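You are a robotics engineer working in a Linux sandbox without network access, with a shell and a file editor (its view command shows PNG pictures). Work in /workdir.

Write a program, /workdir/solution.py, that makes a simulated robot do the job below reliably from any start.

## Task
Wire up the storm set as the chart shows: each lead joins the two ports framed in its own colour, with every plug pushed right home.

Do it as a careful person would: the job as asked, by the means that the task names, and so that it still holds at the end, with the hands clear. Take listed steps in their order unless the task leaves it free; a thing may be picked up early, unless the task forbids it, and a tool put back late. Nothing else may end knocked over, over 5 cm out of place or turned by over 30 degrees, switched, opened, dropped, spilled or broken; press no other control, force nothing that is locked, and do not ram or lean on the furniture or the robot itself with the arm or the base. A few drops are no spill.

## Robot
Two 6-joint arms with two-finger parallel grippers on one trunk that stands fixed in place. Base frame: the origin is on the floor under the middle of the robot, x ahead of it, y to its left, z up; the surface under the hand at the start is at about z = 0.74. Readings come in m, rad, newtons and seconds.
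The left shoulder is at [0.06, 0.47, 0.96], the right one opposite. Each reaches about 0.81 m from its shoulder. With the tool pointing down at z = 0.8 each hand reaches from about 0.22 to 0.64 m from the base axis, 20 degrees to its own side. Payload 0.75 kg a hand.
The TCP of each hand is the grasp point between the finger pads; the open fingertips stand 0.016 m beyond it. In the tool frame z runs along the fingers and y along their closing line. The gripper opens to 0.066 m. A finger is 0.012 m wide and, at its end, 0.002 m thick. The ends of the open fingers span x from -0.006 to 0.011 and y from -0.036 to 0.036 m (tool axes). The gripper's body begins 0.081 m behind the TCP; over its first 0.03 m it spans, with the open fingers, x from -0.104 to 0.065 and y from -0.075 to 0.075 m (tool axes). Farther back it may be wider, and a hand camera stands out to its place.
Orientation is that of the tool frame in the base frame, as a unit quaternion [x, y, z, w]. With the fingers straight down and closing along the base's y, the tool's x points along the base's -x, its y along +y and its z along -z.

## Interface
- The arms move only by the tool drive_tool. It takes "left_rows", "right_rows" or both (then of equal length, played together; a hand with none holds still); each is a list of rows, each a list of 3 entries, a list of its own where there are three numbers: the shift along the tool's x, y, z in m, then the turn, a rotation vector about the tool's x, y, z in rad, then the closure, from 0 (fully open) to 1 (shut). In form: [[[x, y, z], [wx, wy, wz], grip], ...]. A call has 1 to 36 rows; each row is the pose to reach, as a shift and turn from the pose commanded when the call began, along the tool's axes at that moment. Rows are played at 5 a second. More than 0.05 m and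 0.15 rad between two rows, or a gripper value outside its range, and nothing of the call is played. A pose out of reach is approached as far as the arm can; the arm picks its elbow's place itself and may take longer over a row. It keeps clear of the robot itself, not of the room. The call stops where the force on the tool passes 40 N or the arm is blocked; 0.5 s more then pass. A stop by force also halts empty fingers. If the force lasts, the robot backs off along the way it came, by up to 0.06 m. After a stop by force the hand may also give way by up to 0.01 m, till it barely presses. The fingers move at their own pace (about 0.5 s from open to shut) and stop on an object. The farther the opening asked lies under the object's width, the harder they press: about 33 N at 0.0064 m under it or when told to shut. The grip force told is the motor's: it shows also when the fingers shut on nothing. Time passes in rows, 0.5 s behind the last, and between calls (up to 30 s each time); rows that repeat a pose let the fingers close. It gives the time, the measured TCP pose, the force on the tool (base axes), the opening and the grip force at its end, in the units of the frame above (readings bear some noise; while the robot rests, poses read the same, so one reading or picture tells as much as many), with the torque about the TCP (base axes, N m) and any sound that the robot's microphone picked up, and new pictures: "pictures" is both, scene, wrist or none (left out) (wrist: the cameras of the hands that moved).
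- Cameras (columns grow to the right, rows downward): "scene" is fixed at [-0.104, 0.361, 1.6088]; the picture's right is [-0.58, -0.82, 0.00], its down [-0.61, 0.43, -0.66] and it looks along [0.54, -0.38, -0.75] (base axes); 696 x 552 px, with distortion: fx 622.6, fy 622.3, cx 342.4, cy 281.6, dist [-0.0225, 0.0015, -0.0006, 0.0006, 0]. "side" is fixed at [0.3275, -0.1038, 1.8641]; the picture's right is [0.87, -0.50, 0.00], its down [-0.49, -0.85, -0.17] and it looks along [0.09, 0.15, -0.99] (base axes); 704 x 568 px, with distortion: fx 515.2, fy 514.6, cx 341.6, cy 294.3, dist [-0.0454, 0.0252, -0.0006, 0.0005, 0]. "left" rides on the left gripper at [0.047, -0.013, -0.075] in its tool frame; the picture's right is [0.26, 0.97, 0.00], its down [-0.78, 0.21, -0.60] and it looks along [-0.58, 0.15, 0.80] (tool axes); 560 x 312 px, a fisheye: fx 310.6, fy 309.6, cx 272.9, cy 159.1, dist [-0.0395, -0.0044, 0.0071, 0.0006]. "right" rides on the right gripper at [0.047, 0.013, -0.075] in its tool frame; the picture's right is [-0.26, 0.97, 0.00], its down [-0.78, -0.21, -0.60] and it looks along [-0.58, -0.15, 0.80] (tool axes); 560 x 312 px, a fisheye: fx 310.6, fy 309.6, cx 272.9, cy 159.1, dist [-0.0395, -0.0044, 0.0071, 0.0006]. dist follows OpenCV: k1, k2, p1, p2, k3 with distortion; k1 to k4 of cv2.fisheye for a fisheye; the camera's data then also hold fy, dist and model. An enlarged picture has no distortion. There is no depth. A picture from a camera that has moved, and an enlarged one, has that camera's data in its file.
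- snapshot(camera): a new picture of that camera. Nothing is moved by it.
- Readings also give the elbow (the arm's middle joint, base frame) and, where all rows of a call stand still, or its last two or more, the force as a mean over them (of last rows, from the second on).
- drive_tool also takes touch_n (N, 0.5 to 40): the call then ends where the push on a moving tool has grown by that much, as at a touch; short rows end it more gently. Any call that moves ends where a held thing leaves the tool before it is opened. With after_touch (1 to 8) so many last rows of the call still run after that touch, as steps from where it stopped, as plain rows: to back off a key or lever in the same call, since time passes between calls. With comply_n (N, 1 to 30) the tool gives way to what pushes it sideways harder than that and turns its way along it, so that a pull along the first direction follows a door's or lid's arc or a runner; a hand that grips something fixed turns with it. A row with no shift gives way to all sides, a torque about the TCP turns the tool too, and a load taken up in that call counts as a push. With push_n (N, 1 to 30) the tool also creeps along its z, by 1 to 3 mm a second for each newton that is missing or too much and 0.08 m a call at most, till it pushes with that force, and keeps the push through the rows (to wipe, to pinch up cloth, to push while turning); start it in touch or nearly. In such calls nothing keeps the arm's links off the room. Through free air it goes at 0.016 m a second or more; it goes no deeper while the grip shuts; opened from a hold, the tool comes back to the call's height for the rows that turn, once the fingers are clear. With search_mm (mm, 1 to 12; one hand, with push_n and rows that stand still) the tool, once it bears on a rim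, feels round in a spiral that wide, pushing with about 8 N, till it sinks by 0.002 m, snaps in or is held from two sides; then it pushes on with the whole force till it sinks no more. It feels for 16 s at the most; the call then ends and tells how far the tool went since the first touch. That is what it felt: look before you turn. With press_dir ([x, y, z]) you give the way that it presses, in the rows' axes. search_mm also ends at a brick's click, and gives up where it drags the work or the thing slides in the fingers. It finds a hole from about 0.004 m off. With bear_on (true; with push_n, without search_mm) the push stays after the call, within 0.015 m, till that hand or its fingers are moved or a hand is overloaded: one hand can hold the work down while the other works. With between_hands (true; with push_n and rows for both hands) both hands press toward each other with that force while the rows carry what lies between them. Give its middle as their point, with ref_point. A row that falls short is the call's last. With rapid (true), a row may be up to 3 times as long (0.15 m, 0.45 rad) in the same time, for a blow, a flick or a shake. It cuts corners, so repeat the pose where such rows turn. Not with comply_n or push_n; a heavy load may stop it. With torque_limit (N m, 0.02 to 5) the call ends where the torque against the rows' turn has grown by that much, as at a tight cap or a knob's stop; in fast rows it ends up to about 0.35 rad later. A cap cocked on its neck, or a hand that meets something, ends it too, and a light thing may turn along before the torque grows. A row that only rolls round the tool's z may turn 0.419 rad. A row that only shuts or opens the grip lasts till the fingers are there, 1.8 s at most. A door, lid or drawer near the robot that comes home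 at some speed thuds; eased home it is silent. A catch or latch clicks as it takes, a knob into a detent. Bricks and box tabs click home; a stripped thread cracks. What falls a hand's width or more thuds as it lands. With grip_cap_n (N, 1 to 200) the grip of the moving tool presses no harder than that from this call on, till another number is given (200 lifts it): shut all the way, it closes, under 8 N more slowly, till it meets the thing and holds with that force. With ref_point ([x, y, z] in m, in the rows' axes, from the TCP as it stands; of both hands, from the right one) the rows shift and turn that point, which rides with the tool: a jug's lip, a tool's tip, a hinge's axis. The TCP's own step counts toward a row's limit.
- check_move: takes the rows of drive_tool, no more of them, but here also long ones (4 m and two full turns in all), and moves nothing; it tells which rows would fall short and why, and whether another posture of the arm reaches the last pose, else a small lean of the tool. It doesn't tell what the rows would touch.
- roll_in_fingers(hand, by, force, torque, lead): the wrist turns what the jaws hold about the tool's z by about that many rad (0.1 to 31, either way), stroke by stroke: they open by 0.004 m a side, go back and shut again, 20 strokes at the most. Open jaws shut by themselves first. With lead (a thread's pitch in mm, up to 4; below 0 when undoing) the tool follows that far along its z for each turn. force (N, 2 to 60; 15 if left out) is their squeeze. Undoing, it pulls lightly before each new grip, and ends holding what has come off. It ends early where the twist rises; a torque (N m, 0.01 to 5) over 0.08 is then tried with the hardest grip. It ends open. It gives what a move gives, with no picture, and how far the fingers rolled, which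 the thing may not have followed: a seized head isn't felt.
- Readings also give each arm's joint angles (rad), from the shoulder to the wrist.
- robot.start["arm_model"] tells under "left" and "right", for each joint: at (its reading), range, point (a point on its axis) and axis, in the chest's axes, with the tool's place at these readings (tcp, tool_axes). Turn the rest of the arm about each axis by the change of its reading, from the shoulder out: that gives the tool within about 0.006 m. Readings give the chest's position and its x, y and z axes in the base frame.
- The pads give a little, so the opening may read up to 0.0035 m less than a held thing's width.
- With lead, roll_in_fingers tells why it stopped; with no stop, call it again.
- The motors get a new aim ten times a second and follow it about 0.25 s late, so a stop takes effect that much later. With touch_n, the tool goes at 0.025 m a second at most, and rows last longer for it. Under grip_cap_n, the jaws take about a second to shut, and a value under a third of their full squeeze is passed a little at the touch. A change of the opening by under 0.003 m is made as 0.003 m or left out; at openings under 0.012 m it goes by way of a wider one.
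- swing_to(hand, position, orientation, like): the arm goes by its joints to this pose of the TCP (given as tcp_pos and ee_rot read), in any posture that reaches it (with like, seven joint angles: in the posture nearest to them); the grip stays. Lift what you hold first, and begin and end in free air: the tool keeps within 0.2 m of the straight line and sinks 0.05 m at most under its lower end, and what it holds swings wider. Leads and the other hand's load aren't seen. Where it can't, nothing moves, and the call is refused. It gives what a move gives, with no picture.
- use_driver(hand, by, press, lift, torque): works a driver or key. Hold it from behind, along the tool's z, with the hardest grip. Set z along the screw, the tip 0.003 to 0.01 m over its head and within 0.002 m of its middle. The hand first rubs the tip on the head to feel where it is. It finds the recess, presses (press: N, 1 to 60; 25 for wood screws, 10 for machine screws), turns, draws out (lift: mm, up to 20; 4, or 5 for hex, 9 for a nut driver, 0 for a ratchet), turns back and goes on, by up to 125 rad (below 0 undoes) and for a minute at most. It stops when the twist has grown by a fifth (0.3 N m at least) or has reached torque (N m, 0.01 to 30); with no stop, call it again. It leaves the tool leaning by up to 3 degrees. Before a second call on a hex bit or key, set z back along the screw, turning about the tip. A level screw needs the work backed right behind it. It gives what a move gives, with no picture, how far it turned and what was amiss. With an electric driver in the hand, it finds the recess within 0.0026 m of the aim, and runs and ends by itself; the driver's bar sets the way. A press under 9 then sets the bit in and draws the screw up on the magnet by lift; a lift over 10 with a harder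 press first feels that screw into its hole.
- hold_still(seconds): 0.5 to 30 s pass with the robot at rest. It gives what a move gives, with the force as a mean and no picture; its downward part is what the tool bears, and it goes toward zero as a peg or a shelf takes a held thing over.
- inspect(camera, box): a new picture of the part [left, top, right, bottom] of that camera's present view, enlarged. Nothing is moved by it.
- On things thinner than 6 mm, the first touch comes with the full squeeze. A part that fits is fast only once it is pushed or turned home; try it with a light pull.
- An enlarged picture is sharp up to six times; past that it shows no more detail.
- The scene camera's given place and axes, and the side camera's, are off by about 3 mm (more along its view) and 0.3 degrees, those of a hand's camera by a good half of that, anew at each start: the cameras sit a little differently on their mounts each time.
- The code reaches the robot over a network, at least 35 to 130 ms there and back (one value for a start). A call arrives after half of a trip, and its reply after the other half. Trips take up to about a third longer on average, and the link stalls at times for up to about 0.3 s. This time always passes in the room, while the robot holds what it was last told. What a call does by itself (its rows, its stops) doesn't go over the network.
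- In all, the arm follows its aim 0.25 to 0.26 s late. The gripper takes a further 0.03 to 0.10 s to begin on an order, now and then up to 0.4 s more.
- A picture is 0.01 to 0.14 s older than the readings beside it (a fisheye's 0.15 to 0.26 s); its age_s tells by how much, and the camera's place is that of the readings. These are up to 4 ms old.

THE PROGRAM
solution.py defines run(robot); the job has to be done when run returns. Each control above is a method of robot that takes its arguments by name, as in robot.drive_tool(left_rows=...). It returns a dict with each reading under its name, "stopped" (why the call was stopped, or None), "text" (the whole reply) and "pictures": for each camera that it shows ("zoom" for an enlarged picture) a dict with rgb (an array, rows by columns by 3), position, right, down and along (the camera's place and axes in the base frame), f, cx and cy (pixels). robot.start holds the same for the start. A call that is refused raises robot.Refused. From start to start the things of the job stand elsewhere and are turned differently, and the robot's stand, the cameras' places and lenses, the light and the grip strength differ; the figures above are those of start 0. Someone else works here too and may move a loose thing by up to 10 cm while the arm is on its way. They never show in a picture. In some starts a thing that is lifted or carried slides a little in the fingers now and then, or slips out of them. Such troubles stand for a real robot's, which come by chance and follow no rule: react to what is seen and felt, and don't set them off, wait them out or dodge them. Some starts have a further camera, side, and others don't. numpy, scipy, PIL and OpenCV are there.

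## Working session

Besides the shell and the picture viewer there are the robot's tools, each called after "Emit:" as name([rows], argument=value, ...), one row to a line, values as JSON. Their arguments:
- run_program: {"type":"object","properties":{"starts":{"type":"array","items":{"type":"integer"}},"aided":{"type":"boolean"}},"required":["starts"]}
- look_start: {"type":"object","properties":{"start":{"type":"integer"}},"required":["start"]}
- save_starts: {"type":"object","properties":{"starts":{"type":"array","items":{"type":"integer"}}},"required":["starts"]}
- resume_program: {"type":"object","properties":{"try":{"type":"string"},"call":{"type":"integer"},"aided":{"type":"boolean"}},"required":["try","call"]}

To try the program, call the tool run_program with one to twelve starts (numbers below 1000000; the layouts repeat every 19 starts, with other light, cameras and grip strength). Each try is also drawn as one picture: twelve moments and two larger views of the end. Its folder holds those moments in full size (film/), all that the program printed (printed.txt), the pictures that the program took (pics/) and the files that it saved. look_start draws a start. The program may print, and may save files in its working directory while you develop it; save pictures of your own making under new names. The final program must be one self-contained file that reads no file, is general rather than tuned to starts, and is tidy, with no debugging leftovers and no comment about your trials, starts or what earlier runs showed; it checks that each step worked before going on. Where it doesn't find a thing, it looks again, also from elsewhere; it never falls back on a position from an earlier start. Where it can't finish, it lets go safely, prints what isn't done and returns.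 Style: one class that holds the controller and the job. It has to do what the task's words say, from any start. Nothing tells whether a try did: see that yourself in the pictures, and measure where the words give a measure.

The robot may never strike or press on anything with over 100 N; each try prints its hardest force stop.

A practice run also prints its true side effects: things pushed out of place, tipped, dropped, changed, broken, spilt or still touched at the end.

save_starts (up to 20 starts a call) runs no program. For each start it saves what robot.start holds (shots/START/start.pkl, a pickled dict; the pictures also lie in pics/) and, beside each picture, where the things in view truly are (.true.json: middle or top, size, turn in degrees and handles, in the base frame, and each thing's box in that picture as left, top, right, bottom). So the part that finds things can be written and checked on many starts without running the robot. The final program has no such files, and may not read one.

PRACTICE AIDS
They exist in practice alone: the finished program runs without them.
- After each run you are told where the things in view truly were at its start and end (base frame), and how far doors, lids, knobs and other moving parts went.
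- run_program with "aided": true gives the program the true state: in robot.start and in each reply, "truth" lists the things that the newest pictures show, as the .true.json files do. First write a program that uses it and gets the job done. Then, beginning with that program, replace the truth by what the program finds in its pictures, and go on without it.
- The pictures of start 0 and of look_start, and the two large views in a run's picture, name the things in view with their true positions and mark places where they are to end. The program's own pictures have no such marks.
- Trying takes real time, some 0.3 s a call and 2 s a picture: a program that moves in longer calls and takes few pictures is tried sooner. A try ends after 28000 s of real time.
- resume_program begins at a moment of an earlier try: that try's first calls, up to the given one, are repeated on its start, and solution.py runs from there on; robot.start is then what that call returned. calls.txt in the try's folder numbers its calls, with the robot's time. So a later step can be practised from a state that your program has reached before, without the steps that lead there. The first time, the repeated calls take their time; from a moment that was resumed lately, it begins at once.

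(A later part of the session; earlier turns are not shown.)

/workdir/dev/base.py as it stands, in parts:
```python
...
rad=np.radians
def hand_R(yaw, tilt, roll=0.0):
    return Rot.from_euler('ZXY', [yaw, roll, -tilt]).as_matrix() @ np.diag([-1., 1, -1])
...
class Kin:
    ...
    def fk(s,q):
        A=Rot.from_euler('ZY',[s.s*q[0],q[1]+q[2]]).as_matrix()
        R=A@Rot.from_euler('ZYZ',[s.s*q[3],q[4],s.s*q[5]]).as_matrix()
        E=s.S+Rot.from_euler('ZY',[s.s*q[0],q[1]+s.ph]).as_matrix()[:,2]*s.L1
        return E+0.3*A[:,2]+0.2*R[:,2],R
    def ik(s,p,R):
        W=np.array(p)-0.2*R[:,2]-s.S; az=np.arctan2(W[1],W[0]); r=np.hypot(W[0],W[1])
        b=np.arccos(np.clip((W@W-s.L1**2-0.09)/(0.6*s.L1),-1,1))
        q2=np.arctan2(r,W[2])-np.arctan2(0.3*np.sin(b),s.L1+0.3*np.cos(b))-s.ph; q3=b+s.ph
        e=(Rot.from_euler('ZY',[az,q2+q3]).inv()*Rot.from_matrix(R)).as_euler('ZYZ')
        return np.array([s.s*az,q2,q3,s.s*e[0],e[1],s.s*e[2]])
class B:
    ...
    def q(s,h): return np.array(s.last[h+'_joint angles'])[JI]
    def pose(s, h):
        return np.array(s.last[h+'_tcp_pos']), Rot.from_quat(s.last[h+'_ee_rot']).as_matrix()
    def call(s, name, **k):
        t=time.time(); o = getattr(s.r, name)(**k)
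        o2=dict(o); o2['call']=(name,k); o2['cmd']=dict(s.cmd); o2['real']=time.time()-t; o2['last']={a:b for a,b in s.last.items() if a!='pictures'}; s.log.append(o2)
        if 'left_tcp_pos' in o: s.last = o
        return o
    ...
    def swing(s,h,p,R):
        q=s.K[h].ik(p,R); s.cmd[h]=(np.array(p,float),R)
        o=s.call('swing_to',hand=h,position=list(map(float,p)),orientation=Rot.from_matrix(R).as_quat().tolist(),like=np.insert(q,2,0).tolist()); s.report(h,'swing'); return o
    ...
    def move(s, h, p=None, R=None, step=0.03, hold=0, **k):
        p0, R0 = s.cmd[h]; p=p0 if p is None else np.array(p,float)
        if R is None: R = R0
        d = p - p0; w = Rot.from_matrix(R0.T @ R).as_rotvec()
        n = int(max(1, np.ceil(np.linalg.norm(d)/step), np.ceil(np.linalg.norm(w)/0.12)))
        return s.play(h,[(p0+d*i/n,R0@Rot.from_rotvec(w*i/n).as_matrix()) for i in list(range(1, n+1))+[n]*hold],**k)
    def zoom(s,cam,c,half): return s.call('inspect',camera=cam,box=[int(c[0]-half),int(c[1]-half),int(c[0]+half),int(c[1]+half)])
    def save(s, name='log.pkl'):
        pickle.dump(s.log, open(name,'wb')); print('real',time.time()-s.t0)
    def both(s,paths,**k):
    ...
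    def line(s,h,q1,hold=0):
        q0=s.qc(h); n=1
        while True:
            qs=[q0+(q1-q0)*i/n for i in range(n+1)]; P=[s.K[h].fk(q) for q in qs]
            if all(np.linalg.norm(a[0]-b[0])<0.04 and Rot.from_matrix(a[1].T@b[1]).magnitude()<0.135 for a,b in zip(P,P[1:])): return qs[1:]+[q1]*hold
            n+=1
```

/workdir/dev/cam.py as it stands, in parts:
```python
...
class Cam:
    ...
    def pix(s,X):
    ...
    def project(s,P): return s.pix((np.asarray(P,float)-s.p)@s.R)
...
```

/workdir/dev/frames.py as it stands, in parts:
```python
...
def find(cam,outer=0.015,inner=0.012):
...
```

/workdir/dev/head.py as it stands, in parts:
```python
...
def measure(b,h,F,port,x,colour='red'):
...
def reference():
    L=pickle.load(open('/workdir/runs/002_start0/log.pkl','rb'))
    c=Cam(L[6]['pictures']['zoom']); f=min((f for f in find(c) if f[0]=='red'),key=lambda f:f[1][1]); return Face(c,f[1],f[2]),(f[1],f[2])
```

```bash
cd /workdir; cat > dev/ctl.py <<'E'
from base import *
KP=np.array([43,265,227,78,37,10.4])
def jac(K,q):
    p,R=K.fk(q); out=[]
    for e in np.eye(6):
        p1,R1=K.fk(q+1e-6*e); out.append(np.r_[p1-p,Rot.from_matrix(R1@R.T).as_rotvec()]/1e-6)
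    return np.array(out).T
class C(B):
    def __init__(s,robot):
        B.__init__(s,robot); s.bias={h:np.zeros(6) for h in s.K}
    def qm(s,h): return s.K[h].ik(*s.pose(h))
    def band(s,h,q):
        K=s.K[h]; R=K.fk(q)[1]; a=K.s*q[0]; g=np.array([1,np.sin(q[1]+K.ph),np.sin(q[1]+q[2]),R[0,2]*np.cos(a)+R[1,2]*np.sin(a)])
        mid=np.array([0,g@[-2.5,13.6,18.9,-3.8],g@[-3,2.8,7.3,6.4],2,1,-1])*1e-3
        half=np.array([4.2,g@[6.3,9.6,7.2,5.3],g@[3.8,1.7,4.1,0.1],4,4.4,3.4])*1e-3
        return mid,half
    def go(s,h,p,R,step=0.02,hold=0,force=None,learn=0.5,**k):
        K=s.K[h]; p0,R0=s.pose(h); q=q0=s.qm(h); p=np.array(p,float); w=Rot.from_matrix(R0.T@R).as_rotvec()
        n=int(max(1,np.ceil(np.linalg.norm(p-p0)/step),np.ceil(np.linalg.norm(w)/0.08))); cs=[]
        for i in range(1,n+1):
            q1=K.ik(p0+(p-p0)*i/n,R0@Rot.from_rotvec(w*i/n).as_matrix()); mid,half=s.band(h,q1)
            c=q1-mid+half*np.clip((q1-q)*n/0.002,-1,1)-s.bias[h]; q=q1
            if force is not None: c=c+jac(K,q1)[:3].T@force/KP
            cs.append(c)
        path=[]; keep=s.cmd[h]
        for c in cs:
            path+=s.line(h,c); s.cmd[h]=K.fk(c)
        s.cmd[h]=keep
        o=s.both({h:path+[path[-1]]*hold},**k); q2=s.qm(h)
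        s.bias[h]+=learn*(q2-q)*(abs(q2-q0)>0.004)
        pm,Rm=s.pose(h)
        print('   go err',((pm-p)*1e3).round(1),(Rot.from_matrix(Rm@R.T).as_rotvec()*1e3).round(0),'bias',(s.bias[h]*1e3).round(0),'F',o[h+'_contact_force'],o['stopped'] or '',[l for l in o['text'].split('\n') if 'sound' in l or 'heard' in l] or '')
        return o
E
cat > solution.py <<'E'
import sys; sys.path.insert(0,'/workdir/dev')
from head import *
from ctl import *
def run(robot):
    b=C(robot); h='left'; b.grip[h]=1.0
    F,port=reference(); x=np.array([0.0015,0.0002,0.013,rad(29.8),0,0.01])
    try:
        b.swing(h,[0.465,0.25,0.805],hand_R(0,rad(30))); b.move(h,hold=1)
        port=(np.array([0.5227,0.2538,0.7796]),port[1])
        def look():
            nonlocal x,port,off,Rin
            x,port,tip,Rb,(pt,Rt)=measure(b,h,F,port,x)
            pm,Rm=b.pose(h); off=Rm.T@(tip-pm); Rin=Rm.T@Rb
        def aim(d):
            R=port[1]@Rin.T; return port[0]+port[1][:,0]*d-R@off,R
        def err():
            pm,Rm=b.pose(h); e=(pm+Rm@off-port[0])@port[1]; print('      tip by readings',(e*1e3).round(2)); return e
        off=Rin=None
        look()
        b.go(h,*aim(-0.018),hold=1); err(); look()
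        b.go(h,*aim(-0.010),hold=1); err(); look()
        b.go(h,*aim(-0.005)); err()
        b.go(h,*aim(-0.002)); err()
        b.go(h,*aim(0.001),learn=0); err()
        b.go(h,*aim(0.004),learn=0,hold=1); err(); look(); b.zoom('right',[300,195],50)
        for f in (0,4,8,12,16,20,25):
            e=err(); o=b.go(h,*aim(e[0]+0.003),learn=0,hold=1,force=port[1][:,0]*f)
        err(); print(o['text']); look(); b.zoom('right',[300,195],50)
    finally: b.save()
E
```

```text
(no output)
```

Emit:
resume_program(try="003_start0", call=17, aided=true)

```text
start 0: the program ran to its end; ended at 32 s after 22 calls; force stops 1, the hardest at 40 N; side effects: storm red lead a is still touched; picture: runs/008_start0/film.png
truly, at the start (base frame, m): yellow lead middle [0.476, 0.256, 0.743]; yellow round plug middle [0.474, 0.404, 0.747], turned 1.0 degrees; yellow round plug middle [0.478, 0.108, 0.747], turned -179.0 degrees; red lead middle [0.326, 0.181, 0.743]; red round plug middle [0.343, 0.328, 0.747], turned -6.0 degrees; red round plug middle [0.31, 0.033, 0.747], turned 174.0 degrees; white lead middle [0.47, -0.193, 0.744]; white flat plug middle [0.428, -0.022, 0.747], turned 10.0 degrees; white round plug middle [0.497, -0.367, 0.747], turned 180.0 degrees; blue lead middle [0.467, -0.168, 0.743]; blue flat plug middle [0.494, 0.016, 0.747], turned -5.0 degrees; blue round plug middle [0.443, -0.352, 0.747], turned 178.0 degrees; green lead middle [0.356, -0.196, 0.743]; green flat plug middle [0.354, 0.007, 0.747], turned 0.0 degrees; green round plug middle [0.357, -0.399, 0.747], turned -180.0 degrees
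truly, at the end (base frame, m): yellow lead middle [0.476, 0.256, 0.743]; yellow round plug middle [0.474, 0.404, 0.747], turned 1.0 degrees; yellow round plug middle [0.478, 0.108, 0.747], turned -179.0 degrees; red lead middle [0.392, 0.177, 0.756]; red round plug middle [0.511, 0.248, 0.78], turned -90.0 degrees; red round plug middle [0.312, 0.056, 0.747], turned 153.0 degrees; white lead middle [0.47, -0.193, 0.744]; white flat plug middle [0.428, -0.022, 0.747], turned 10.0 degrees; white round plug middle [0.497, -0.367, 0.747], turned 180.0 degrees; blue lead middle [0.467, -0.168, 0.743]; blue flat plug middle [0.494, 0.016, 0.747], turned -5.0 degrees; blue round plug middle [0.443, -0.352, 0.747], turned 178.0 degrees; green lead middle [0.356, -0.196, 0.743]; green flat plug middle [0.354, 0.007, 0.747], turned 0.0 degrees; green round plug middle [0.357, -0.399, 0.747], turned -180.0 degrees; wiring chart middle [0.807, 0.091, 0.928], turned -78.0 degrees
1 -0.8 -0.4] [ 4.  2. -3.] bias [-2.  6. -1.  3.  2. -1.] F [-8.2, 3.5, 4.4]  
      tip by readings [ 2.83 -0.82 -0.43]
   tip-port [2.41 0.12 0.17] ang [ 0.28 -0.92 -0.16] | hand [ 1.41  0.25 13.23] [28.22  0.26  0.49] sg 0.43 | port [0.5228 0.2522 0.78  ] [-0.53  0.13  1.54] 506
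      tip by readings [2.41 0.12 0.17]
   go err [-2.  -0.1  0. ] [-2. -1.  2.] bias [-2.  6. -1.  3.  2. -1.] F [-12.3, 5.5, 6.0]  
      tip by readings [ 3.44 -0.07  0.06]
   go err [-0.4  0.   0.1] [-6.  0. -1.] bias [-2.  6. -1.  3.  2. -1.] F [-17.3, 0.5, 5.8]  
      tip by readings [ 6.02 -0.06  0.11]
   go err [1.5 0.2 0. ] [-9. -3.  4.] bias [-2.  6. -1.  3.  2. -1.] F [-22.6, -1.5, 7.0]  ['heard: snap']
      tip by readings [10.57  0.13  0.12]
   go err [-0.6 -0.1 -0.9] [-16.   2.   6.] bias [-2.  6. -1.  3.  2. -1.] F [-36.5, -1.6, 7.6]  
      tip by readings [12.9  -0.04 -0.94]
   go err [ 1.3 -0.  -1.5] [-15.   0.   3.] bias [-2.  6. -1.  3.  2. -1.] F [-39.2, -1.3, 5.5]  
      tip by readings [17.23 -0.14 -1.47]
   go err [ 0.3 -0.1 -1.4] [-17.   0.   4.] bias [-2.  6. -1.  3.  2. -1.] F [-6.7, 2.9, 8.3] stopped in row 2 (left hand): the force on the tool passed its limit at 40 N (the readings are from after the stop); the commanded pose is now the measured one 
      tip by readings [20.52 -0.22 -1.47]
   go err [-2.8 -0.1 -1.4] [-19.   0.   2.] bias [-2.  6. -1.  3.  2. -1.] F [-21.3, -0.2, 7.4]  
      tip by readings [20.73 -0.21 -1.47]
time_s: 32.1
left_tcp_pos: [0.5156, 0.2517, 0.7897]
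left_ee_rot: [-0.016, 0.97, -0.015, 0.242]
left_contact_force: [-21.3, -0.2, 7.4]
left_torque: [0.15, 0.19, 0.1]
left_gripper_width: 0.0127
left_gripper_force: 32.9
left_joint angles: [0.534, 0.567, 0.0, 1.805, -0.607, 0.396, 1.086]
left_elbow: [0.2421, 0.3621, 1.181]
right_tcp_pos: [0.4161, 0.0473, 0.7902]
right_ee_rot: [-0.595, 0.711, 0.246, 0.283]
right_contact_force: [-1.5, -2.5, 0.2]
right_torque: [0.03, -0.07, -0.1]
right_gripper_width: 0.0659
right_gripper_force: 0.0
right_joint angles: [0.85, 0.852, 0.0, 1.356, 1.016, 0.45, -1.377]
right_elbow: [0.2349, -0.271, 1.1129]
left joints allow a turn about the tool's z of: [4.189, -1.92]
chest position: [-0.0005, -0.0, 0.96]
chest axes: [[1.0, 0.0, 0.0006], [0.0, 1.0, 0.0001], [-0.0006, -0.0001, 1.0]]
stops so far: 1, the hardest at 40 N
   tip-port [ 9.78 -0.5   0.66] ang [-0.4  -0.86 -1.11] | hand [ 9.76 -0.07  6.61] [27.32 -1.    1.06] sg 0.36 | port [0.5234 0.2518 0.7797] [-0.6   0.13  1.5 ] 533
real 56.59018564224243
```

```bash
cd /workdir; head -30 runs/008_start0/printed.txt; ls runs/008_start0/pics; python3 - <<'E'
import pickle,cv2,numpy as np
L=pickle.load(open('/workdir/runs/008_start0/log.pkl','rb'))
ims=[o['pictures']['zoom']['rgb'][::-1,::-1,::-1] for o in L[1:] if 'zoom' in o.get('pictures',{})]
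print([k for k in L[-5]]); 
for o in L[1:]:
    if 'snap' in o['text']: print({k:v for k,v in o.items() if 'hear' in k})
cv2.imwrite('v/m.png',np.vstack([np.hstack(ims[-4:-2]),np.hstack(ims[-2:])]))
E
```

```text
1 swing l cmd [0.465 0.25  0.805] err [ -4.8   1.  -17.9] dq [ 3. 44. -5.  3. -4.  0.] F [3.9, -3.0, -3.9] w 0.0127 33.7  t 17.3
2  l cmd [0.465 0.25  0.805] err [ -5.2   1.4 -17.6] dq [ 2. 42. -3.  6. -4. -2.] F [3.0, -2.8, -3.3] w 0.0127 32.9  t 18.2
   tip-port [-34.31   0.07  -4.37] ang [ 1.75  0.88 -1.32] | hand [ 1.32  0.26 13.33] [29.25  0.34  0.27] sg 0.30 | port [0.5227 0.2535 0.7796] [-0.42  0.08  1.65] 786
   go err [ 0.6  1.2 -3.1] [-1.  3. -0.] bias [-2.  4. -1. -1. -3.  0.] F [-3.2, 1.9, 2.7]  
      tip by readings [-17.35   1.17  -3.22]
   tip-port [-17.79   1.34  -2.78] ang [ 0.33  0.06 -0.07] | hand [ 1.33  0.27 13.3 ] [29.31  0.4   0.54] sg 0.37 | port [0.5229 0.2529 0.7794] [-0.53  0.18  1.64] 608
   go err [-0.2  1.1 -0.7] [6. 6. 5.] bias [-2.  5. -3.  5.  2. -5.] F [-4.9, 2.0, 1.8]  
      tip by readings [-10.25   1.29  -0.88]
   tip-port [-10.09   1.05  -1.32] ang [0.22 0.33 0.32] | hand [ 1.36  0.22 13.23] [29.47  0.13  0.41] sg 0.32 | port [0.5229 0.253  0.7798] [-0.54  0.36  1.46] 560
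   go err [-1.  -0.6 -0.8] [-2.  2.  4.] bias [-1.  6. -2.  4.  2. -0.] F [-4.4, 1.0, 1.9]  
      tip by readings [-6.07 -0.46 -0.89]
   go err [ 0.2  0.4 -0. ] [-0. -0. -2.] bias [-2.  6. -1.  3.  2. -1.] F [-3.6, 2.6, 0.9]  
      tip by readings [-1.83  0.37  0.  ]
   go err [-0.1 -0.3 -0.4] [-0.  4. -4.] bias [-2.  6. -1.  3.  2. -1.] F [-3.3, 2.8, 1.8]  
      tip by readings [ 0.81 -0.44 -0.51]
   go err [-1.1 -0.8 -0.4] [ 4.  2. -3.] bias [-2.  6. -1.  3.  2. -1.] F [-8.2, 3.5, 4.4]  
      tip by readings [ 2.83 -0.82 -0.43]
   tip-port [2.41 0.12 0.17] ang [ 0.28 -0.92 -0.16] | hand [ 1.41  0.25 13.23] [28.22  0.26  0.49] sg 0.43 | port [0.5228 0.2522 0.78  ] [-0.53  0.13  1.54] 506
      tip by readings [2.41 0.12 0.17]
   go err [-2.  -0.1  0. ] [-2. -1.  2.] bias [-2.  6. -1.  3.  2. -1.] F [-12.3, 5.5, 6.0]  
      tip by readings [ 3.44 -0.07  0.06]
   go err [-0.4  0.   0.1] [-6.  0. -1.] bias [-2.  6. -1.  3.  2. -1.] F [-17.3, 0.5, 5.8]  
      tip by readings [ 6.02 -0.06  0.11]
   go err [1.5 0.2 0. ] [-9. -3.  4.] bias [-2.  6. -1.  3.  2. -1.] F [-22.6, -1.5, 7.0]  ['heard: snap']
      tip by readings [10.57  0.13  0.12]
   go err [-0.6 -0.1 -0.9] [-16.   2.   6.] bias [-2.  6. -1.  3.  2. -1.] F [-36.5, -1.6, 7.6]  
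      tip by readings [12.9  -0.04 -0.94]
   go err [ 1.3 -0.  -1.5] [-15.   0.   3.] bias [-2.  6. -1.  3.  2. -1.] F [-39.2, -1.3, 5.5]  
      tip by readings [17.23 -0.14 -1.47]
   go err [ 0.3 -0.1 -1.4] [-17.   0.   4.] bias [-2.  6. -1.  3.  2. -1.] F [-6.7, 2.9, 8.3] stopped in row 2 (left hand): the force on the tool passed its limit at 40 N (the readings are from after the stop); the commanded pose is now the measured one 
024_zoom.json
024_zoom.png
027_zoom.json
027_zoom.png
029_zoom.json
029_zoom.png
035_zoom.json
035_zoom.png
036_zoom.json
036_zoom.png
045_zoom.json
045_zoom.png
046_zoom.json
046_zoom.png
['stopped', 'text', 'time_s', 'left_tcp_pos', 'left_ee_rot', 'left_contact_force', 'left_torque', 'left_gripper_width', 'left_gripper_force', 'left_joint angles', 'left_elbow', 'right_tcp_pos', 'right_ee_rot', 'right_contact_force', 'right_torque', 'right_gripper_width', 'right_gripper_force', 'right_joint angles', 'right_elbow', "left joints allow a turn about the tool's z of", 'chest position', 'chest axes', 'truth', 'pictures', 'call', 'cmd', 'real', 'last']
{'heard': 'snap'}
```

View /workdir/v/m.png

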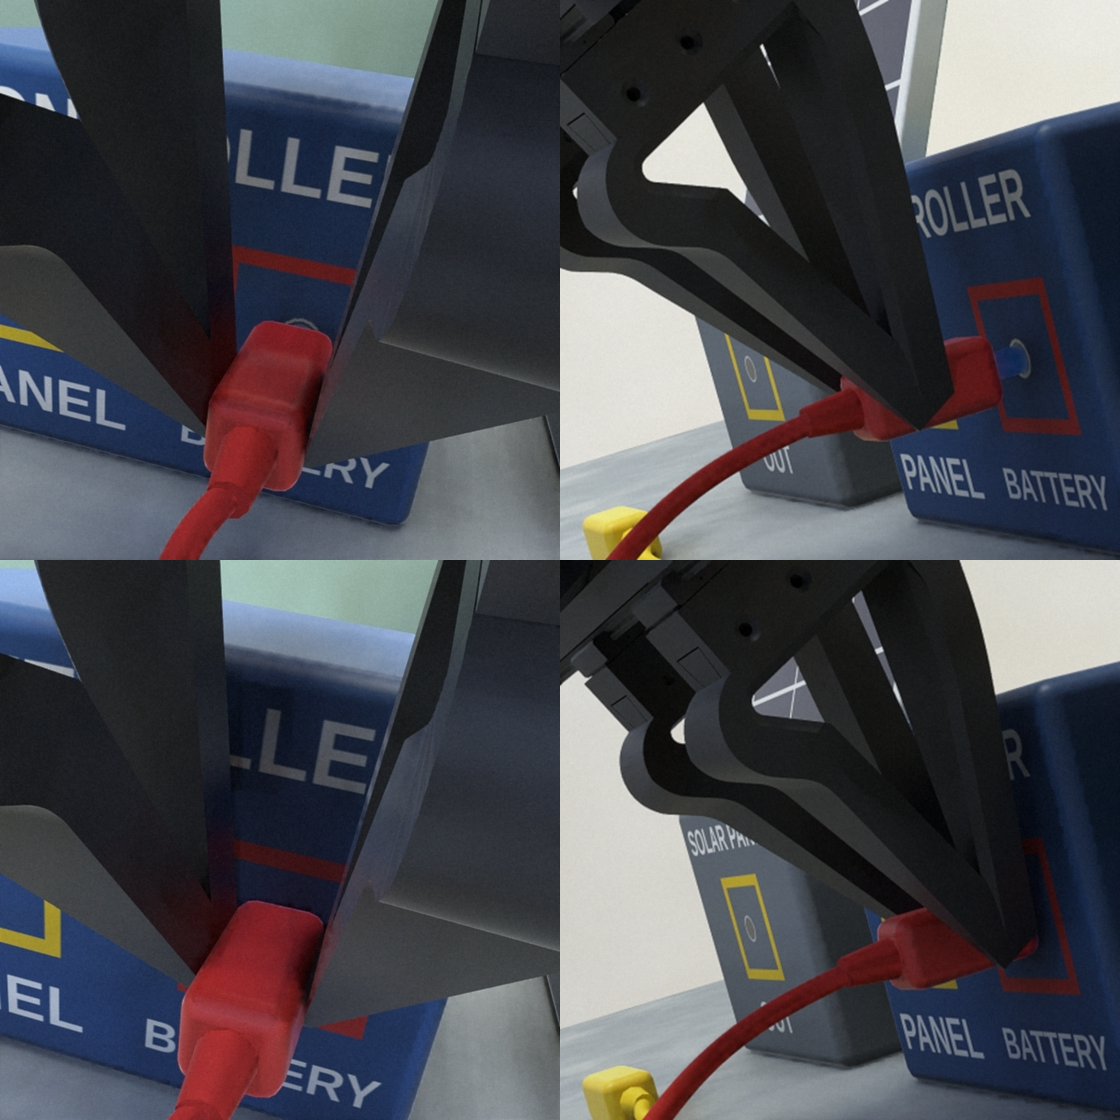

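```bash
cd /workdir; cat runs/005_start0/solution.py; cat > dev/b5.py <<'E'
import sys; sys.path.insert(0,'/workdir/dev')
import warnings; warnings.simplefilter('ignore')
from base import *
from cam import Cam
from frames import find
out={}
for st in (0,1,3,7,9):
    L=pickle.load(open(f'/workdir/runs/005_start{st}/log.pkl','rb')); obs=[]
    for i,o in enumerate(L[1:],1):
        for name,d in o.get('pictures',{}).items():
            h=name if name!='zoom' else o['call'][1]['camera']
            if h not in('left','right'): continue
            c=Cam(d); last=o if 'left_tcp_pos' in o else o['last']
            fs=[f for f in find(c) if f[3]['ok']>0.8 and f[3]['sg']<0.35 and abs(f[3]['bias'])<0.0008]
            obs.append(dict(i=i,h=h,name=name,cam=d,q=Kin(h).ik(np.array(last[h+'_tcp_pos']),Rot.from_quat(last[h+'_ee_rot']).as_matrix()),pose=(np.array(last[h+'_tcp_pos']),Rot.from_quat(last[h+'_ee_rot']).as_matrix()),fs=fs))
            if st in(0,3): print(st,i,h,name,[(f[0],f[1].round(3).tolist()) for f in fs])
    out[st]=obs
pickle.dump(out,open('/tmp/obs.pkl','wb'))
E
python3 dev/b5.py
```

```text
import sys; sys.path.insert(0,'/workdir/dev')
from base import *
H=('left','right')
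def run(robot):
    b = B(robot); t0=time.time(); print('began',time.strftime('%X'))
    def Q(h,x,y,z,yaw,tilt):
        m=1 if h=='left' else -1
        return b.K[h].ik([x,y*m,z],hand_R(rad(yaw)*m,rad(tilt)))
    try:
        for h,m in zip(H,(1,-1)): b.swing(h,[0.30,0.40*m,1.02],hand_R(0,rad(-10)))
        b.call('hold_still',seconds=0.5)
        for c in ('scene','left','right'): b.call('snapshot',camera=c)
        for v in [(0.30,0.18,1.0,0,-15),(0.34,0.14,0.90,0,15),(0.36,0.30,0.88,0,15),(0.35,0.40,0.86,-45,20),(0.35,0.20,0.86,-55,25),(0.35,0.20,0.86,50,25),(0.40,0.40,0.82,0,15),(0.41,0.26,0.80,0,30),(0.41,0.11,0.80,0,40)]:
            b.both({h:b.line(h,Q(h,*v),2) for h in H},pictures='wrist')
            for h in H: b.report(h)
        for name,v in (('B',(0.42,0.12,0.83,0,35)),('A',(0.41,0.33,0.83,0,25))):
            q0={h:Q(h,*v) for h in H}
            b.both({h:b.line(h,q0[h]) for h in H})
            tri=lambda u: 2*abs((u-0.25)%1*2-1)-1
            amp=np.array([12,45,30,35,20,35])*1e-3; per=np.array([14,40,26,22,18,30])
            for i in range(1,41):
                b.both({h:[q0[h]+amp*tri(i/per)] for h in H}); b.log[-1]['tag']='tri'+name
            rng=np.random.default_rng(1)
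            for k in range(4):
                b.both({h:b.line(h,q0[h]+amp*rng.choice([-1.5,1.5],6)) for h in H})
                A=np.array([6,28,18,25,14,20])*1e-3
                b.both({h:[q0[h]+A*(1-i/34)*[1,1,-1,-1][i%4]*np.array([1,1,-1,1,1,-1]) for i in range(35)]+[q0[h]] for h in H} if k<2 else {h:[q0[h]+2*A*(1-i/34)*[1,-1][i%2]*np.array([1,1,-1,1,1,-1]) for i in range(35)]+[q0[h]] for h in H}); b.log[-1]['tag']='dith'+name
                for h in H: b.report(h,'dither')
    finally:
        b.save(); print('ended',time.strftime('%X'))
0 5 left left []
0 6 right right []
0 7 right right [('white', [0.515, -0.094, 0.778])]
0 7 left left [('white', [0.519, 0.092, 0.782])]
0 8 right right [('white', [0.526, -0.104, 0.777]), ('blue', [0.536, -0.208, 0.785])]
0 8 left left [('red', [0.517, 0.25, 0.777]), ('red', [0.518, 0.158, 0.778]), ('white', [0.519, 0.098, 0.779])]
0 9 right right [('green', [0.528, -0.317, 0.777])]
0 9 left left [('yellow', [0.517, 0.417, 0.78]), ('yellow', [0.521, 0.305, 0.78]), ('red', [0.522, 0.251, 0.781])]
0 10 right right [('green', [0.511, -0.304, 0.775])]
0 10 left left [('yellow', [0.527, 0.309, 0.785]), ('red', [0.53, 0.254, 0.785])]
0 11 right right [('white', [0.495, 0.056, 0.766]), ('white', [0.5, 0.006, 0.768]), ('white', [0.513, -0.096, 0.774])]
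0 11 left left [('yellow', [0.521, 0.307, 0.78]), ('white', [0.525, 0.102, 0.783])]
0 12 right right [('green', [0.539, -0.316, 0.785])]
0 12 left left [('yellow', [0.517, 0.305, 0.776]), ('red', [0.519, 0.159, 0.778])]
0 13 right right []
0 13 left left [('yellow', [0.52, 0.419, 0.782])]
0 14 right right [('green', [0.538, -0.318, 0.788])]
0 14 left left [('yellow', [0.521, 0.308, 0.779]), ('red', [0.522, 0.255, 0.78])]
0 15 right right [('white', [0.533, -0.105, 0.785]), ('blue', [0.54, -0.207, 0.795])]
0 15 left left [('red', [0.52, 0.162, 0.777])]
3 5 left left []
3 6 right right []
3 7 right right []
3 7 left left [('white', [0.48, 0.113, 0.777]), ('white', [0.478, 0.163, 0.78])]
3 8 right right [('blue', [0.468, -0.158, 0.779])]
3 8 left left [('red', [0.477, 0.213, 0.784]), ('white', [0.478, 0.153, 0.784]), ('white', [0.48, 0.104, 0.782]), ('blue', [0.48, 0.104, 0.782])]
3 9 right right [('white', [0.471, -0.27, 0.781]), ('green', [0.471, -0.27, 0.781])]
3 9 left left [('yellow', [0.475, 0.358, 0.782]), ('red', [0.476, 0.304, 0.78])]
3 10 right right [('green', [0.475, -0.277, 0.786])]
3 10 left left [('yellow', [0.472, 0.352, 0.775]), ('yellow', [0.47, 0.464, 0.777]), ('red', [0.472, 0.298, 0.775]), ('red', [0.47, 0.464, 0.777]), ('white', [0.471, 0.148, 0.774])]
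3 11 right right [('white', [0.473, -0.061, 0.788]), ('green', [0.478, -0.273, 0.784])]
3 11 left left [('yellow', [0.473, 0.148, 0.776]), ('red', [0.472, 0.299, 0.778]), ('white', [0.473, 0.048, 0.774]), ('white', [0.473, 0.098, 0.775]), ('white', [0.472, 0.148, 0.776]), ('blue', [0.473, 0.098, 0.775]), ('green', [0.473, 0.048, 0.774])]
3 12 right right [('blue', [0.465, -0.16, 0.775])]
3 12 left left [('yellow', [0.48, 0.152, 0.785]), ('red', [0.478, 0.304, 0.788])]
3 13 right right []
3 13 left left [('yellow', [0.473, 0.466, 0.78]), ('red', [0.473, 0.466, 0.78])]
3 14 right right [('green', [0.47, -0.276, 0.778])]
3 14 left left [('red', [0.477, 0.299, 0.782])]
3 15 right right []
3 15 left left [('yellow', [0.478, 0.145, 0.784]), ('blue', [0.478, 0.096, 0.784])]
```

```bash
cd /workdir; cat > dev/b6.py <<'E'
import sys; sys.path.insert(0,'/workdir/dev')
import warnings; warnings.simplefilter('ignore')
from base import *
from cam import Cam
from scipy.optimize import least_squares
D=pickle.load(open('/tmp/obs.pkl','rb'))
COR=np.array([[0,a*0.016,b*0.015] for a in(-1,1) for b in(-1,1)])
for st,obs in D.items():
    S=[]; ys=[]
    for o in sorted(obs,key=lambda o:o['h']):
        c=Cam(o['cam']); pt,Rt=o['pose']; seen=[]
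        for f in o['fs']:
            if any(np.linalg.norm(f[1]-s)<0.01 for s in seen) or abs(f[1][2]-0.78)>0.03: continue
            seen.append(f[1]); k=[i for i,y in enumerate(ys) if abs(y-f[1][1])<0.024]
            if not k: ys.append(f[1][1]); k=[len(ys)-1]
            S.append((o,c,Rt.T@(c.p-pt),Rt.T@c.R,k[0],c.project(COR@f[2].T+f[1]),f))
    for flex in (0,1):
      def res(x,detail=False):
        r=[]; 
        for o,c,mp,mR,k,uv,f in S:
            a=x[:15] if o['h']=='left' else x[15:30]; K=Kin(o['h']); q=o['q']; R=K.fk(q)[1]; az=K.s*q[0]
            g3=R[0,2]*np.cos(az)+R[1,2]*np.sin(az); g2=np.sin(q[1]+q[2]); g1=np.sin(q[1]+K.ph)
            dq=a[:6]+flex*np.array([0,a[12]*(g1+0.6*g2+0.2*g3),a[13]*(g2+0.4*g3),0,a[14]*g3,0])
            p,R=K.fk(q+dq); cp=p+R@(mp+a[6:9]); cR=R@Rot.from_rotvec(a[9:12]).as_matrix()@mR
            Rw=Rot.from_euler('z',x[32]).as_matrix()
            P=(COR+[0,x[33+k],0])@Rw.T+[x[30],0,x[31]]
            e=(c.pix((P-cp)@cR)-uv); d=np.linalg.norm(P.mean(0)-cp)
            m=e.mean(0); r+=list(m/2.0)+list(((e-m)/0.3).ravel())
        pri=np.r_[[0.03]*6,[0.002]*3,[0.004]*3,[0.02]*3]
        return np.r_[r,x[:15]/pri,x[15:30]/pri,(x[31]-0.778)/0.002,x[32]/0.05]
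      x0=np.r_[np.zeros(30),S[0][6][1][0],0.778,0,ys]
      s=least_squares(res,x0,loss='soft_l1'); x=s.x; r=res(x)[:len(S)*10].reshape(-1,10)
      sd=np.sqrt(np.diag(np.linalg.inv(s.jac.T@s.jac)))
      print(st,'flex',flex,len(S),'px centre rms %.1f shape %.2f'%(np.sqrt((r[:,:2]**2).mean())*2,r[:,2:].std()*.3),'x %.4f z %.4f yaw %.2f'%(x[30],x[31],np.degrees(x[32])),np.sort(x[33:])[::-1].round(3))
      for a,b in ((x[:15],sd[:15]),(x[15:30],sd[15:30])): print('    dq',np.degrees(a[:6]).round(1),'sd',np.degrees(b[:6]).round(1),(a[6:9]*1e3).round(1),np.degrees(a[9:15]).round(1))
E
python3 dev/b6.py
```

```text
0 flex 0 29 px centre rms 0.3 shape 0.07 x 0.5267 z 0.7808 yaw 0.81 [ 0.422  0.309  0.256  0.163  0.104  0.051  0.001 -0.103 -0.207 -0.318]
    dq [-0.1 -0.4  0.7 -1.4 -0.1  0.4] sd [0.3 0.4 0.5 0.2 0.2 0.4] [-1.6 -0.   1.1] [ 0.1  0.1 -0.  -0.   0.   0. ]
    dq [ 0.4  0.1 -0.2  1.1 -2.   5.6] sd [0.3 0.5 0.7 0.2 0.3 0.4] [-0.5  0.1  0.4] [-0.  -0.2  0.  -0.   0.   0. ]
0 flex 1 29 px centre rms 0.3 shape 0.07 x 0.5268 z 0.7804 yaw 0.78 [ 0.421  0.309  0.255  0.162  0.103  0.051  0.001 -0.103 -0.207 -0.318]
    dq [-0.1 -0.2  0.6 -1.4 -0.2  0.4] sd [0.3 0.6 0.7 0.2 0.3 0.4] [-1.8  0.   1.4] [ 0.1  0.1 -0.  -0.2  0.   0.2]
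    dq [ 0.4  0.1 -0.2  1.1 -2.1  5.7] sd [0.3 0.8 0.8 0.2 0.4 0.5] [-0.5  0.1  0.6] [-0.  -0.2  0.   0.  -0.   0.1]
1 flex 0 25 px centre rms 0.4 shape 0.08 x 0.4752 z 0.7809 yaw 0.55 [ 0.37   0.257  0.203  0.11   0.046 -0.003 -0.052 -0.157 -0.261 -0.371]
    dq [ 0.3 -0.2  0.5 -2.2  0.4  2.3] sd [0.2 0.4 0.5 0.3 0.2 0.4] [-1.7  0.9  1.1] [-0.2 -0.1 -0.   0.  -0.   0. ]
    dq [ 0.8 -0.2  0.1 -0.6 -1.6  0.6] sd [0.3 0.4 0.4 0.2 0.2 0.4] [-1.2 -1.1  3.1] [ 0.  0.  0.  0. -0.  0.]
1 flex 1 25 px centre rms 0.5 shape 0.08 x 0.4753 z 0.7803 yaw 0.50 [ 0.37   0.256  0.202  0.11   0.045 -0.003 -0.053 -0.158 -0.262 -0.372]
    dq [ 0.2  0.3  0.4 -2.1  0.3  2.1] sd [0.3 0.8 0.8 0.3 0.3 0.5] [-1.7  0.8  1. ] [-0.3 -0.1 -0.  -0.4  0.   0.1]
    dq [ 0.8 -0.3  0.2 -0.7 -1.6  0.7] sd [0.3 0.6 0.7 0.2 0.3 0.4] [-1.1 -1.2  3.6] [ 0.   0.   0.   0.1 -0.1  0.1]
3 flex 0 28 px centre rms 0.5 shape 0.08 x 0.4736 z 0.7800 yaw -0.30 [ 0.46   0.348  0.295  0.202  0.142  0.092  0.043 -0.066 -0.171 -0.28 ]
    dq [ 0.   0.   0.   1.7 -0.9 -2.1] sd [0.3 0.3 0.4 0.1 0.2 0.3] [-0.2 -0.4 -0.2] [-0.  0.  0. -0.  0. -0.]
    dq [ 0.1  0.1  0.  -1.8  1.   3. ] sd [0.4 0.5 0.6 0.3 0.3 0.5] [-0.1  0.5  0.9] [ 0.  -0.3  0.   0.   0.   0. ]
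3 flex 1 28 px centre rms 0.4 shape 0.07 x 0.4738 z 0.7797 yaw -0.29 [ 0.46   0.348  0.295  0.202  0.142  0.093  0.043 -0.067 -0.172 -0.281]
    dq [ 0.   0.1 -0.1  1.7 -1.  -2.1] sd [0.3 0.6 0.6 0.1 0.2 0.4] [-0.3 -0.3  0.1] [-0.1  0.   0.  -0.   0.1  0.3]
    dq [-0.  -0.3 -0.2 -1.9  0.9  3. ] sd [0.4 0.8 0.8 0.3 0.4 0.6] [-0.3  0.3  1.2] [-0.  -0.3  0.   0.4  0.4  0.1]
7 flex 0 25 px centre rms 0.5 shape 0.09 x 0.4722 z 0.7806 yaw -0.40 [ 0.364  0.252  0.199  0.106  0.047 -0.009 -0.059 -0.162 -0.267 -0.377]
    dq [ 1.2 -0.2  0.1 -1.9 -0.8 -0.9] sd [0.2 0.4 0.4 0.2 0.2 0.4] [-0.7  0.4 -0.3] [-0.1 -0.2  0.  -0.   0.   0. ]
    dq [-0.4 -0.1  0.4  0.2  0.9 -2.6] sd [0.2 0.4 0.4 0.2 0.2 0.4] [-0.3 -1.4  3.8] [ 0.  -0.2 -0.   0.   0.  -0. ]
7 flex 1 25 px centre rms 0.4 shape 0.09 x 0.4722 z 0.7802 yaw -0.40 [ 0.364  0.252  0.199  0.106  0.046 -0.009 -0.059 -0.162 -0.267 -0.377]
    dq [ 1.2 -0.   0.1 -1.9 -0.9 -0.9] sd [0.3 0.7 0.7 0.2 0.3 0.4] [-0.7  0.5 -0.1] [-0.1 -0.2  0.  -0.1 -0.   0.2]
    dq [-0.4 -0.3  0.4  0.2  0.8 -2.5] sd [0.3 0.7 0.7 0.2 0.3 0.4] [-0.3 -1.6  4.4] [ 0.1 -0.2 -0.   0.1  0.1  0.3]
9 flex 0 32 px centre rms 0.5 shape 0.51 x 0.5196 z 0.7791 yaw -0.57 [ 0.36   0.248  0.193  0.101  0.041 -0.009 -0.059 -0.163 -0.166 -0.268 -0.378]
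    dq [ 2.1 -0.5  1.1 -3.2 -1.8  2. ] sd [0.3 0.4 0.5 0.2 0.2 0.4] [-2.1 -0.   0.7] [-0.2  0.  -0.   0.  -0.  -0. ]
    dq [ 0.   0.   0.4 -1.4  2.  -0.2] sd [0.3 0.4 0.5 0.2 0.2 0.4] [-0.2 -0.7  1.8] [ 0.  -0.2  0.   0.  -0.   0. ]
9 flex 1 32 px centre rms 0.5 shape 0.51 x 0.5199 z 0.7789 yaw -0.58 [ 0.36   0.248  0.193  0.101  0.041 -0.009 -0.059 -0.163 -0.166 -0.268 -0.378]
    dq [ 2.1 -0.5  1.  -3.2 -2.   2. ] sd [0.3 0.7 0.8 0.3 0.3 0.5] [-2.2  0.   0.8] [-0.2  0.  -0.  -0.1  0.2  0.3]
    dq [ 0.   0.   0.4 -1.4  1.9 -0.2] sd [0.3 0.7 0.8 0.2 0.3 0.4] [-0.2 -0.7  2.1] [ 0.1 -0.2  0.  -0.   0.1  0.3]
```

```bash
cd /workdir; cat > solution.py <<'E'
import sys; sys.path.insert(0,'/workdir/dev')
from ctl import *
from cam import Cam
def run(robot):
    b=C(robot)
    def zoomat(h,P,size):
        st=robot.start; c=Cam(st['pictures'][h]); p0=np.array(st[h+'_tcp_pos']); R0=Rot.from_quat(st[h+'_ee_rot']).as_matrix(); p,R=b.pose(h)
        c.p=p+R@R0.T@(c.p-p0); c.R=R@R0.T@c.R; uv=c.project(P); half=int(size*310/np.linalg.norm(P-c.p)); half=min(half,150)
        uv=np.clip(uv,half,[560-half,312-half]); b.zoom(h,uv,half)
    try:
        b.swing('left',[0.33,0.15,0.86],hand_R(0,0))
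        b.swing('right',[0.33,-0.08,0.93],hand_R(rad(90),rad(55))); b.move('left',grip=0.6,hold=2)
        b.call('snapshot',camera='right'); zoomat('right',np.array([0.36,0.15,0.95]),0.14)
        b.swing('left',[0.33,0.15,0.86],hand_R(rad(-90),0)); b.move('left',hold=1)
        zoomat('right',np.array([0.33,0.15,0.95]),0.14)
        b.swing('left',[0.33,0.15,0.86],hand_R(rad(45),0)); b.move('left',hold=1)
        zoomat('right',np.array([0.33,0.15,0.95]),0.14)
        b.swing('right',[0.30,-0.3,0.95],hand_R(0,0))
        b.move('left',grip=0.0)
        b.swing('left',[0.36,0.05,0.80],hand_R(rad(-90),rad(25))); b.move('left',hold=1)
        zoomat('left',np.array([0.354,0.01,0.747]),0.035); zoomat('left',np.array([0.428,-0.02,0.747]),0.035)
        b.swing('left',[0.35,0.06,0.775],hand_R(rad(-90),rad(45))); b.move('left',hold=1)
        zoomat('left',np.array([0.354,0.02,0.747]),0.025)
        b.swing('left',[0.35,0.1,0.85],hand_R(rad(0),rad(45)))
        b.swing('left',[0.47,0.05,0.80],hand_R(rad(0),rad(45))); b.move('left',hold=1)
        zoomat('left',np.array([0.525,0.05,0.78]),0.025);zoomat('left',np.array([0.494,0.016,0.747]),0.03)
        b.swing('left',[0.35,0.3,0.9],hand_R(rad(0),rad(0)))
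        b.swing('right',[0.40,-0.45,0.86],hand_R(rad(70),rad(50))); b.move('right',hold=1); b.call('snapshot',camera='right')
        zoomat('right',np.array([0.54,-0.2,0.84]),0.13)
    finally: b.save()
E
```

```text
(no output)
```

Emit:
run_program(starts=[0], aided=true)

```text
start 0: the program ran to its end; ended at 35 s after 30 calls; force stops 0; side effects: none; picture: runs/009_start0/film.png
truly, at the start (base frame, m): yellow lead middle [0.476, 0.256, 0.743]; yellow round plug middle [0.474, 0.404, 0.747], turned 1.0 degrees; yellow round plug middle [0.478, 0.108, 0.747], turned -179.0 degrees; red lead middle [0.326, 0.181, 0.743]; red round plug middle [0.343, 0.328, 0.747], turned -6.0 degrees; red round plug middle [0.31, 0.033, 0.747], turned 174.0 degrees; white lead middle [0.47, -0.193, 0.744]; white flat plug middle [0.428, -0.022, 0.747], turned 10.0 degrees; white round plug middle [0.497, -0.367, 0.747], turned 180.0 degrees; blue lead middle [0.467, -0.168, 0.743]; blue flat plug middle [0.494, 0.016, 0.747], turned -5.0 degrees; blue round plug middle [0.443, -0.352, 0.747], turned 178.0 degrees; green lead middle [0.356, -0.196, 0.743]; green flat plug middle [0.354, 0.007, 0.747], turned 0.0 degrees; green round plug middle [0.357, -0.399, 0.747], turned -180.0 degrees
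truly, at the end (base frame, m): yellow lead middle [0.476, 0.256, 0.743]; yellow round plug middle [0.474, 0.404, 0.747], turned 1.0 degrees; yellow round plug middle [0.478, 0.108, 0.747], turned -179.0 degrees; red lead middle [0.328, 0.187, 0.743]; red round plug middle [0.344, 0.332, 0.747], turned -4.0 degrees; red round plug middle [0.302, 0.041, 0.747], turned 169.0 degrees; white lead middle [0.47, -0.193, 0.744]; white flat plug middle [0.428, -0.022, 0.747], turned 10.0 degrees; white round plug middle [0.497, -0.367, 0.747], turned 180.0 degrees; blue lead middle [0.467, -0.168, 0.743]; blue flat plug middle [0.494, 0.016, 0.747], turned -5.0 degrees; blue round plug middle [0.443, -0.352, 0.747], turned 178.0 degrees; green lead middle [0.356, -0.196, 0.743]; green flat plug middle [0.354, 0.007, 0.747], turned 0.0 degrees; green round plug middle [0.357, -0.399, 0.747], turned -180.0 degrees
1 swing l cmd [0.33 0.15 0.86] err [-1.  -0.1  0.1] dq [ 1. -1.  1.  2.  1. -6.] F [0.2, -0.8, 1.4] w 0.0659 0.1  t 1.4
2 swing r cmd [ 0.33 -0.08  0.93] err [ -2.5  -0.2 -15.3] dq [  3.  35.  -5. -16.   3.  17.] F [3.9, 2.9, -0.7] w 0.0659 0.0  t 4.3
3  l cmd [0.33 0.15 0.86] err [-2.3  1.9 -4. ] dq [ 1.  8.  4.  2.  3. -6.] F [-1.4, 1.6, 0.9] w 0.026 0.1  t 5.7
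6 swing l cmd [0.33 0.15 0.86] err [-1.6  1.5 -4.4] dq [ 1.  8.  4. -0. -1. -1.] F [-1.0, 0.7, 0.9] w 0.026 0.0  t 7.7
7  l cmd [0.33 0.15 0.86] err [-1.7  1.5 -4.5] dq [-1.  8.  4. -0. -1. -2.] F [-0.9, 0.5, 0.4] w 0.026 0.0  t 8.6
9 swing l cmd [0.33 0.15 0.86] err [-1.5  2.4 -4.4] dq [-1. 10.  4. -2.  3. -4.] F [-0.4, 0.5, 1.5] w 0.026 0.0  t 11.2
10  l cmd [0.33 0.15 0.86] err [-1.5  2.4 -4.4] dq [ 1. 10.  4. -2.  1. -4.] F [0.6, 0.8, 1.0] w 0.026 0.1  t 12.1
12 swing r cmd [ 0.3  -0.3   0.95] err [-0.8  1.5 -7.9] dq [ 4. 30. -2.  3. -0. -5.] F [3.8, 2.3, -0.7] w 0.0659 0.2  t 14.8
13  l cmd [0.33 0.15 0.86] err [-1.7  1.5 -5.1] dq [ 1. 10.  6.  0. -3. -2.] F [0.9, -0.6, 2.2] w 0.0659 0.1  t 15.8
14 swing l cmd [0.36 0.05 0.8 ] err [-6.  4. -6.] dq [ 4.  5. 13. -4.  5.  3.] F [-3.3, 3.6, 1.6] w 0.0659 0.1  t 18.6
15  l cmd [0.36 0.05 0.8 ] err [-5.7  3.7 -5.8] dq [ 4.  5. 11. -2.  5.  1.] F [-3.2, 3.2, 1.5] w 0.0659 0.1  t 19.5
18 swing l cmd [0.35  0.06  0.775] err [-1.6 -0.7 -0.7] dq [  3.   3.  -7. -22.   5.  20.] F [0.1, -0.5, 2.4] w 0.0659 0.0  t 21.6
19  l cmd [0.35  0.06  0.775] err [-1.3 -0.4 -1.1] dq [ 3.  3. -2. -5.  1.  1.] F [0.7, -0.8, 1.5] w 0.0659 0.1  t 22.5
21 swing l cmd [0.35 0.1  0.85] err [ -2.    6.4 -19.6] dq [-4. 39.  5.  7. -6. -6.] F [0.5, -1.0, -2.5] w 0.0659 0.1  t 26.4
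22 swing l cmd [0.47 0.05 0.8 ] err [-5.   4.2 -7.2] dq [ 3.  5. 16.  1.  4.  1.] F [-2.6, 4.2, 2.3] w 0.0659 0.1  t 27.7
23  l cmd [0.47 0.05 0.8 ] err [-4.2  3.3 -7.4] dq [ 3.  7. 11.  3.  4. -0.] F [-3.9, 4.7, 2.7] w 0.0659 0.0  t 28.7
26 swing l cmd [0.35 0.3  0.9 ] err [ -0.6  -0.3 -11. ] dq [ 4. 36. -2. -3. -6.  2.] F [4.5, -3.1, -1.8] w 0.0659 0.1  t 30.7
27 swing r cmd [ 0.4  -0.45  0.86] err [-0.3  0.7 -0.2] dq [ 4.  3. -5. -9.  3.  6.] F [0.3, 0.5, 1.7] w 0.0659 0.0  t 33.7
28  r cmd [ 0.4  -0.45  0.86] err [-0.5  0.6 -0.3] dq [ 4.  3. -5. -9.  3.  6.] F [0.9, 0.1, 2.6] w 0.0659 0.1  t 34.6
real 71.2510826587677
```

```bash
cd /workdir; ls runs/009_start0/pics/*.png; python3 - <<'E'
import pickle,cv2,numpy as np
L=pickle.load(open('/workdir/runs/009_start0/log.pkl','rb'))
ims=[o['pictures']['zoom']['rgb'][::-1,::-1,::-1] for o in L[1:] if 'zoom' in o.get('pictures',{})]
print([i.shape for i in ims])
g=lambda a:(255*(a/255)**0.6).astype(np.uint8)
cv2.imwrite('v/m.png',g(np.hstack(ims[:3])))
cv2.imwrite('v/n.png',np.vstack([np.hstack(ims[3:6]),np.hstack(ims[6:9])]))
E
```

```text
runs/009_start0/pics/000_left.png
runs/009_start0/pics/000_right.png
runs/009_start0/pics/000_scene.png
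runs/009_start0/pics/000_side.png
runs/009_start0/pics/005_right.png
runs/009_start0/pics/006_zoom.png
runs/009_start0/pics/009_zoom.png
runs/009_start0/pics/013_zoom.png
runs/009_start0/pics/019_zoom.png
runs/009_start0/pics/020_zoom.png
runs/009_start0/pics/023_zoom.png
runs/009_start0/pics/028_zoom.png
runs/009_start0/pics/029_zoom.png
runs/009_start0/pics/034_right.png
runs/009_start0/pics/035_zoom.png
[(560, 560, 3), (560, 560, 3), (560, 560, 3), (560, 560, 3), (560, 560, 3), (560, 560, 3), (560, 560, 3), (560, 560, 3), (560, 560, 3)]
```

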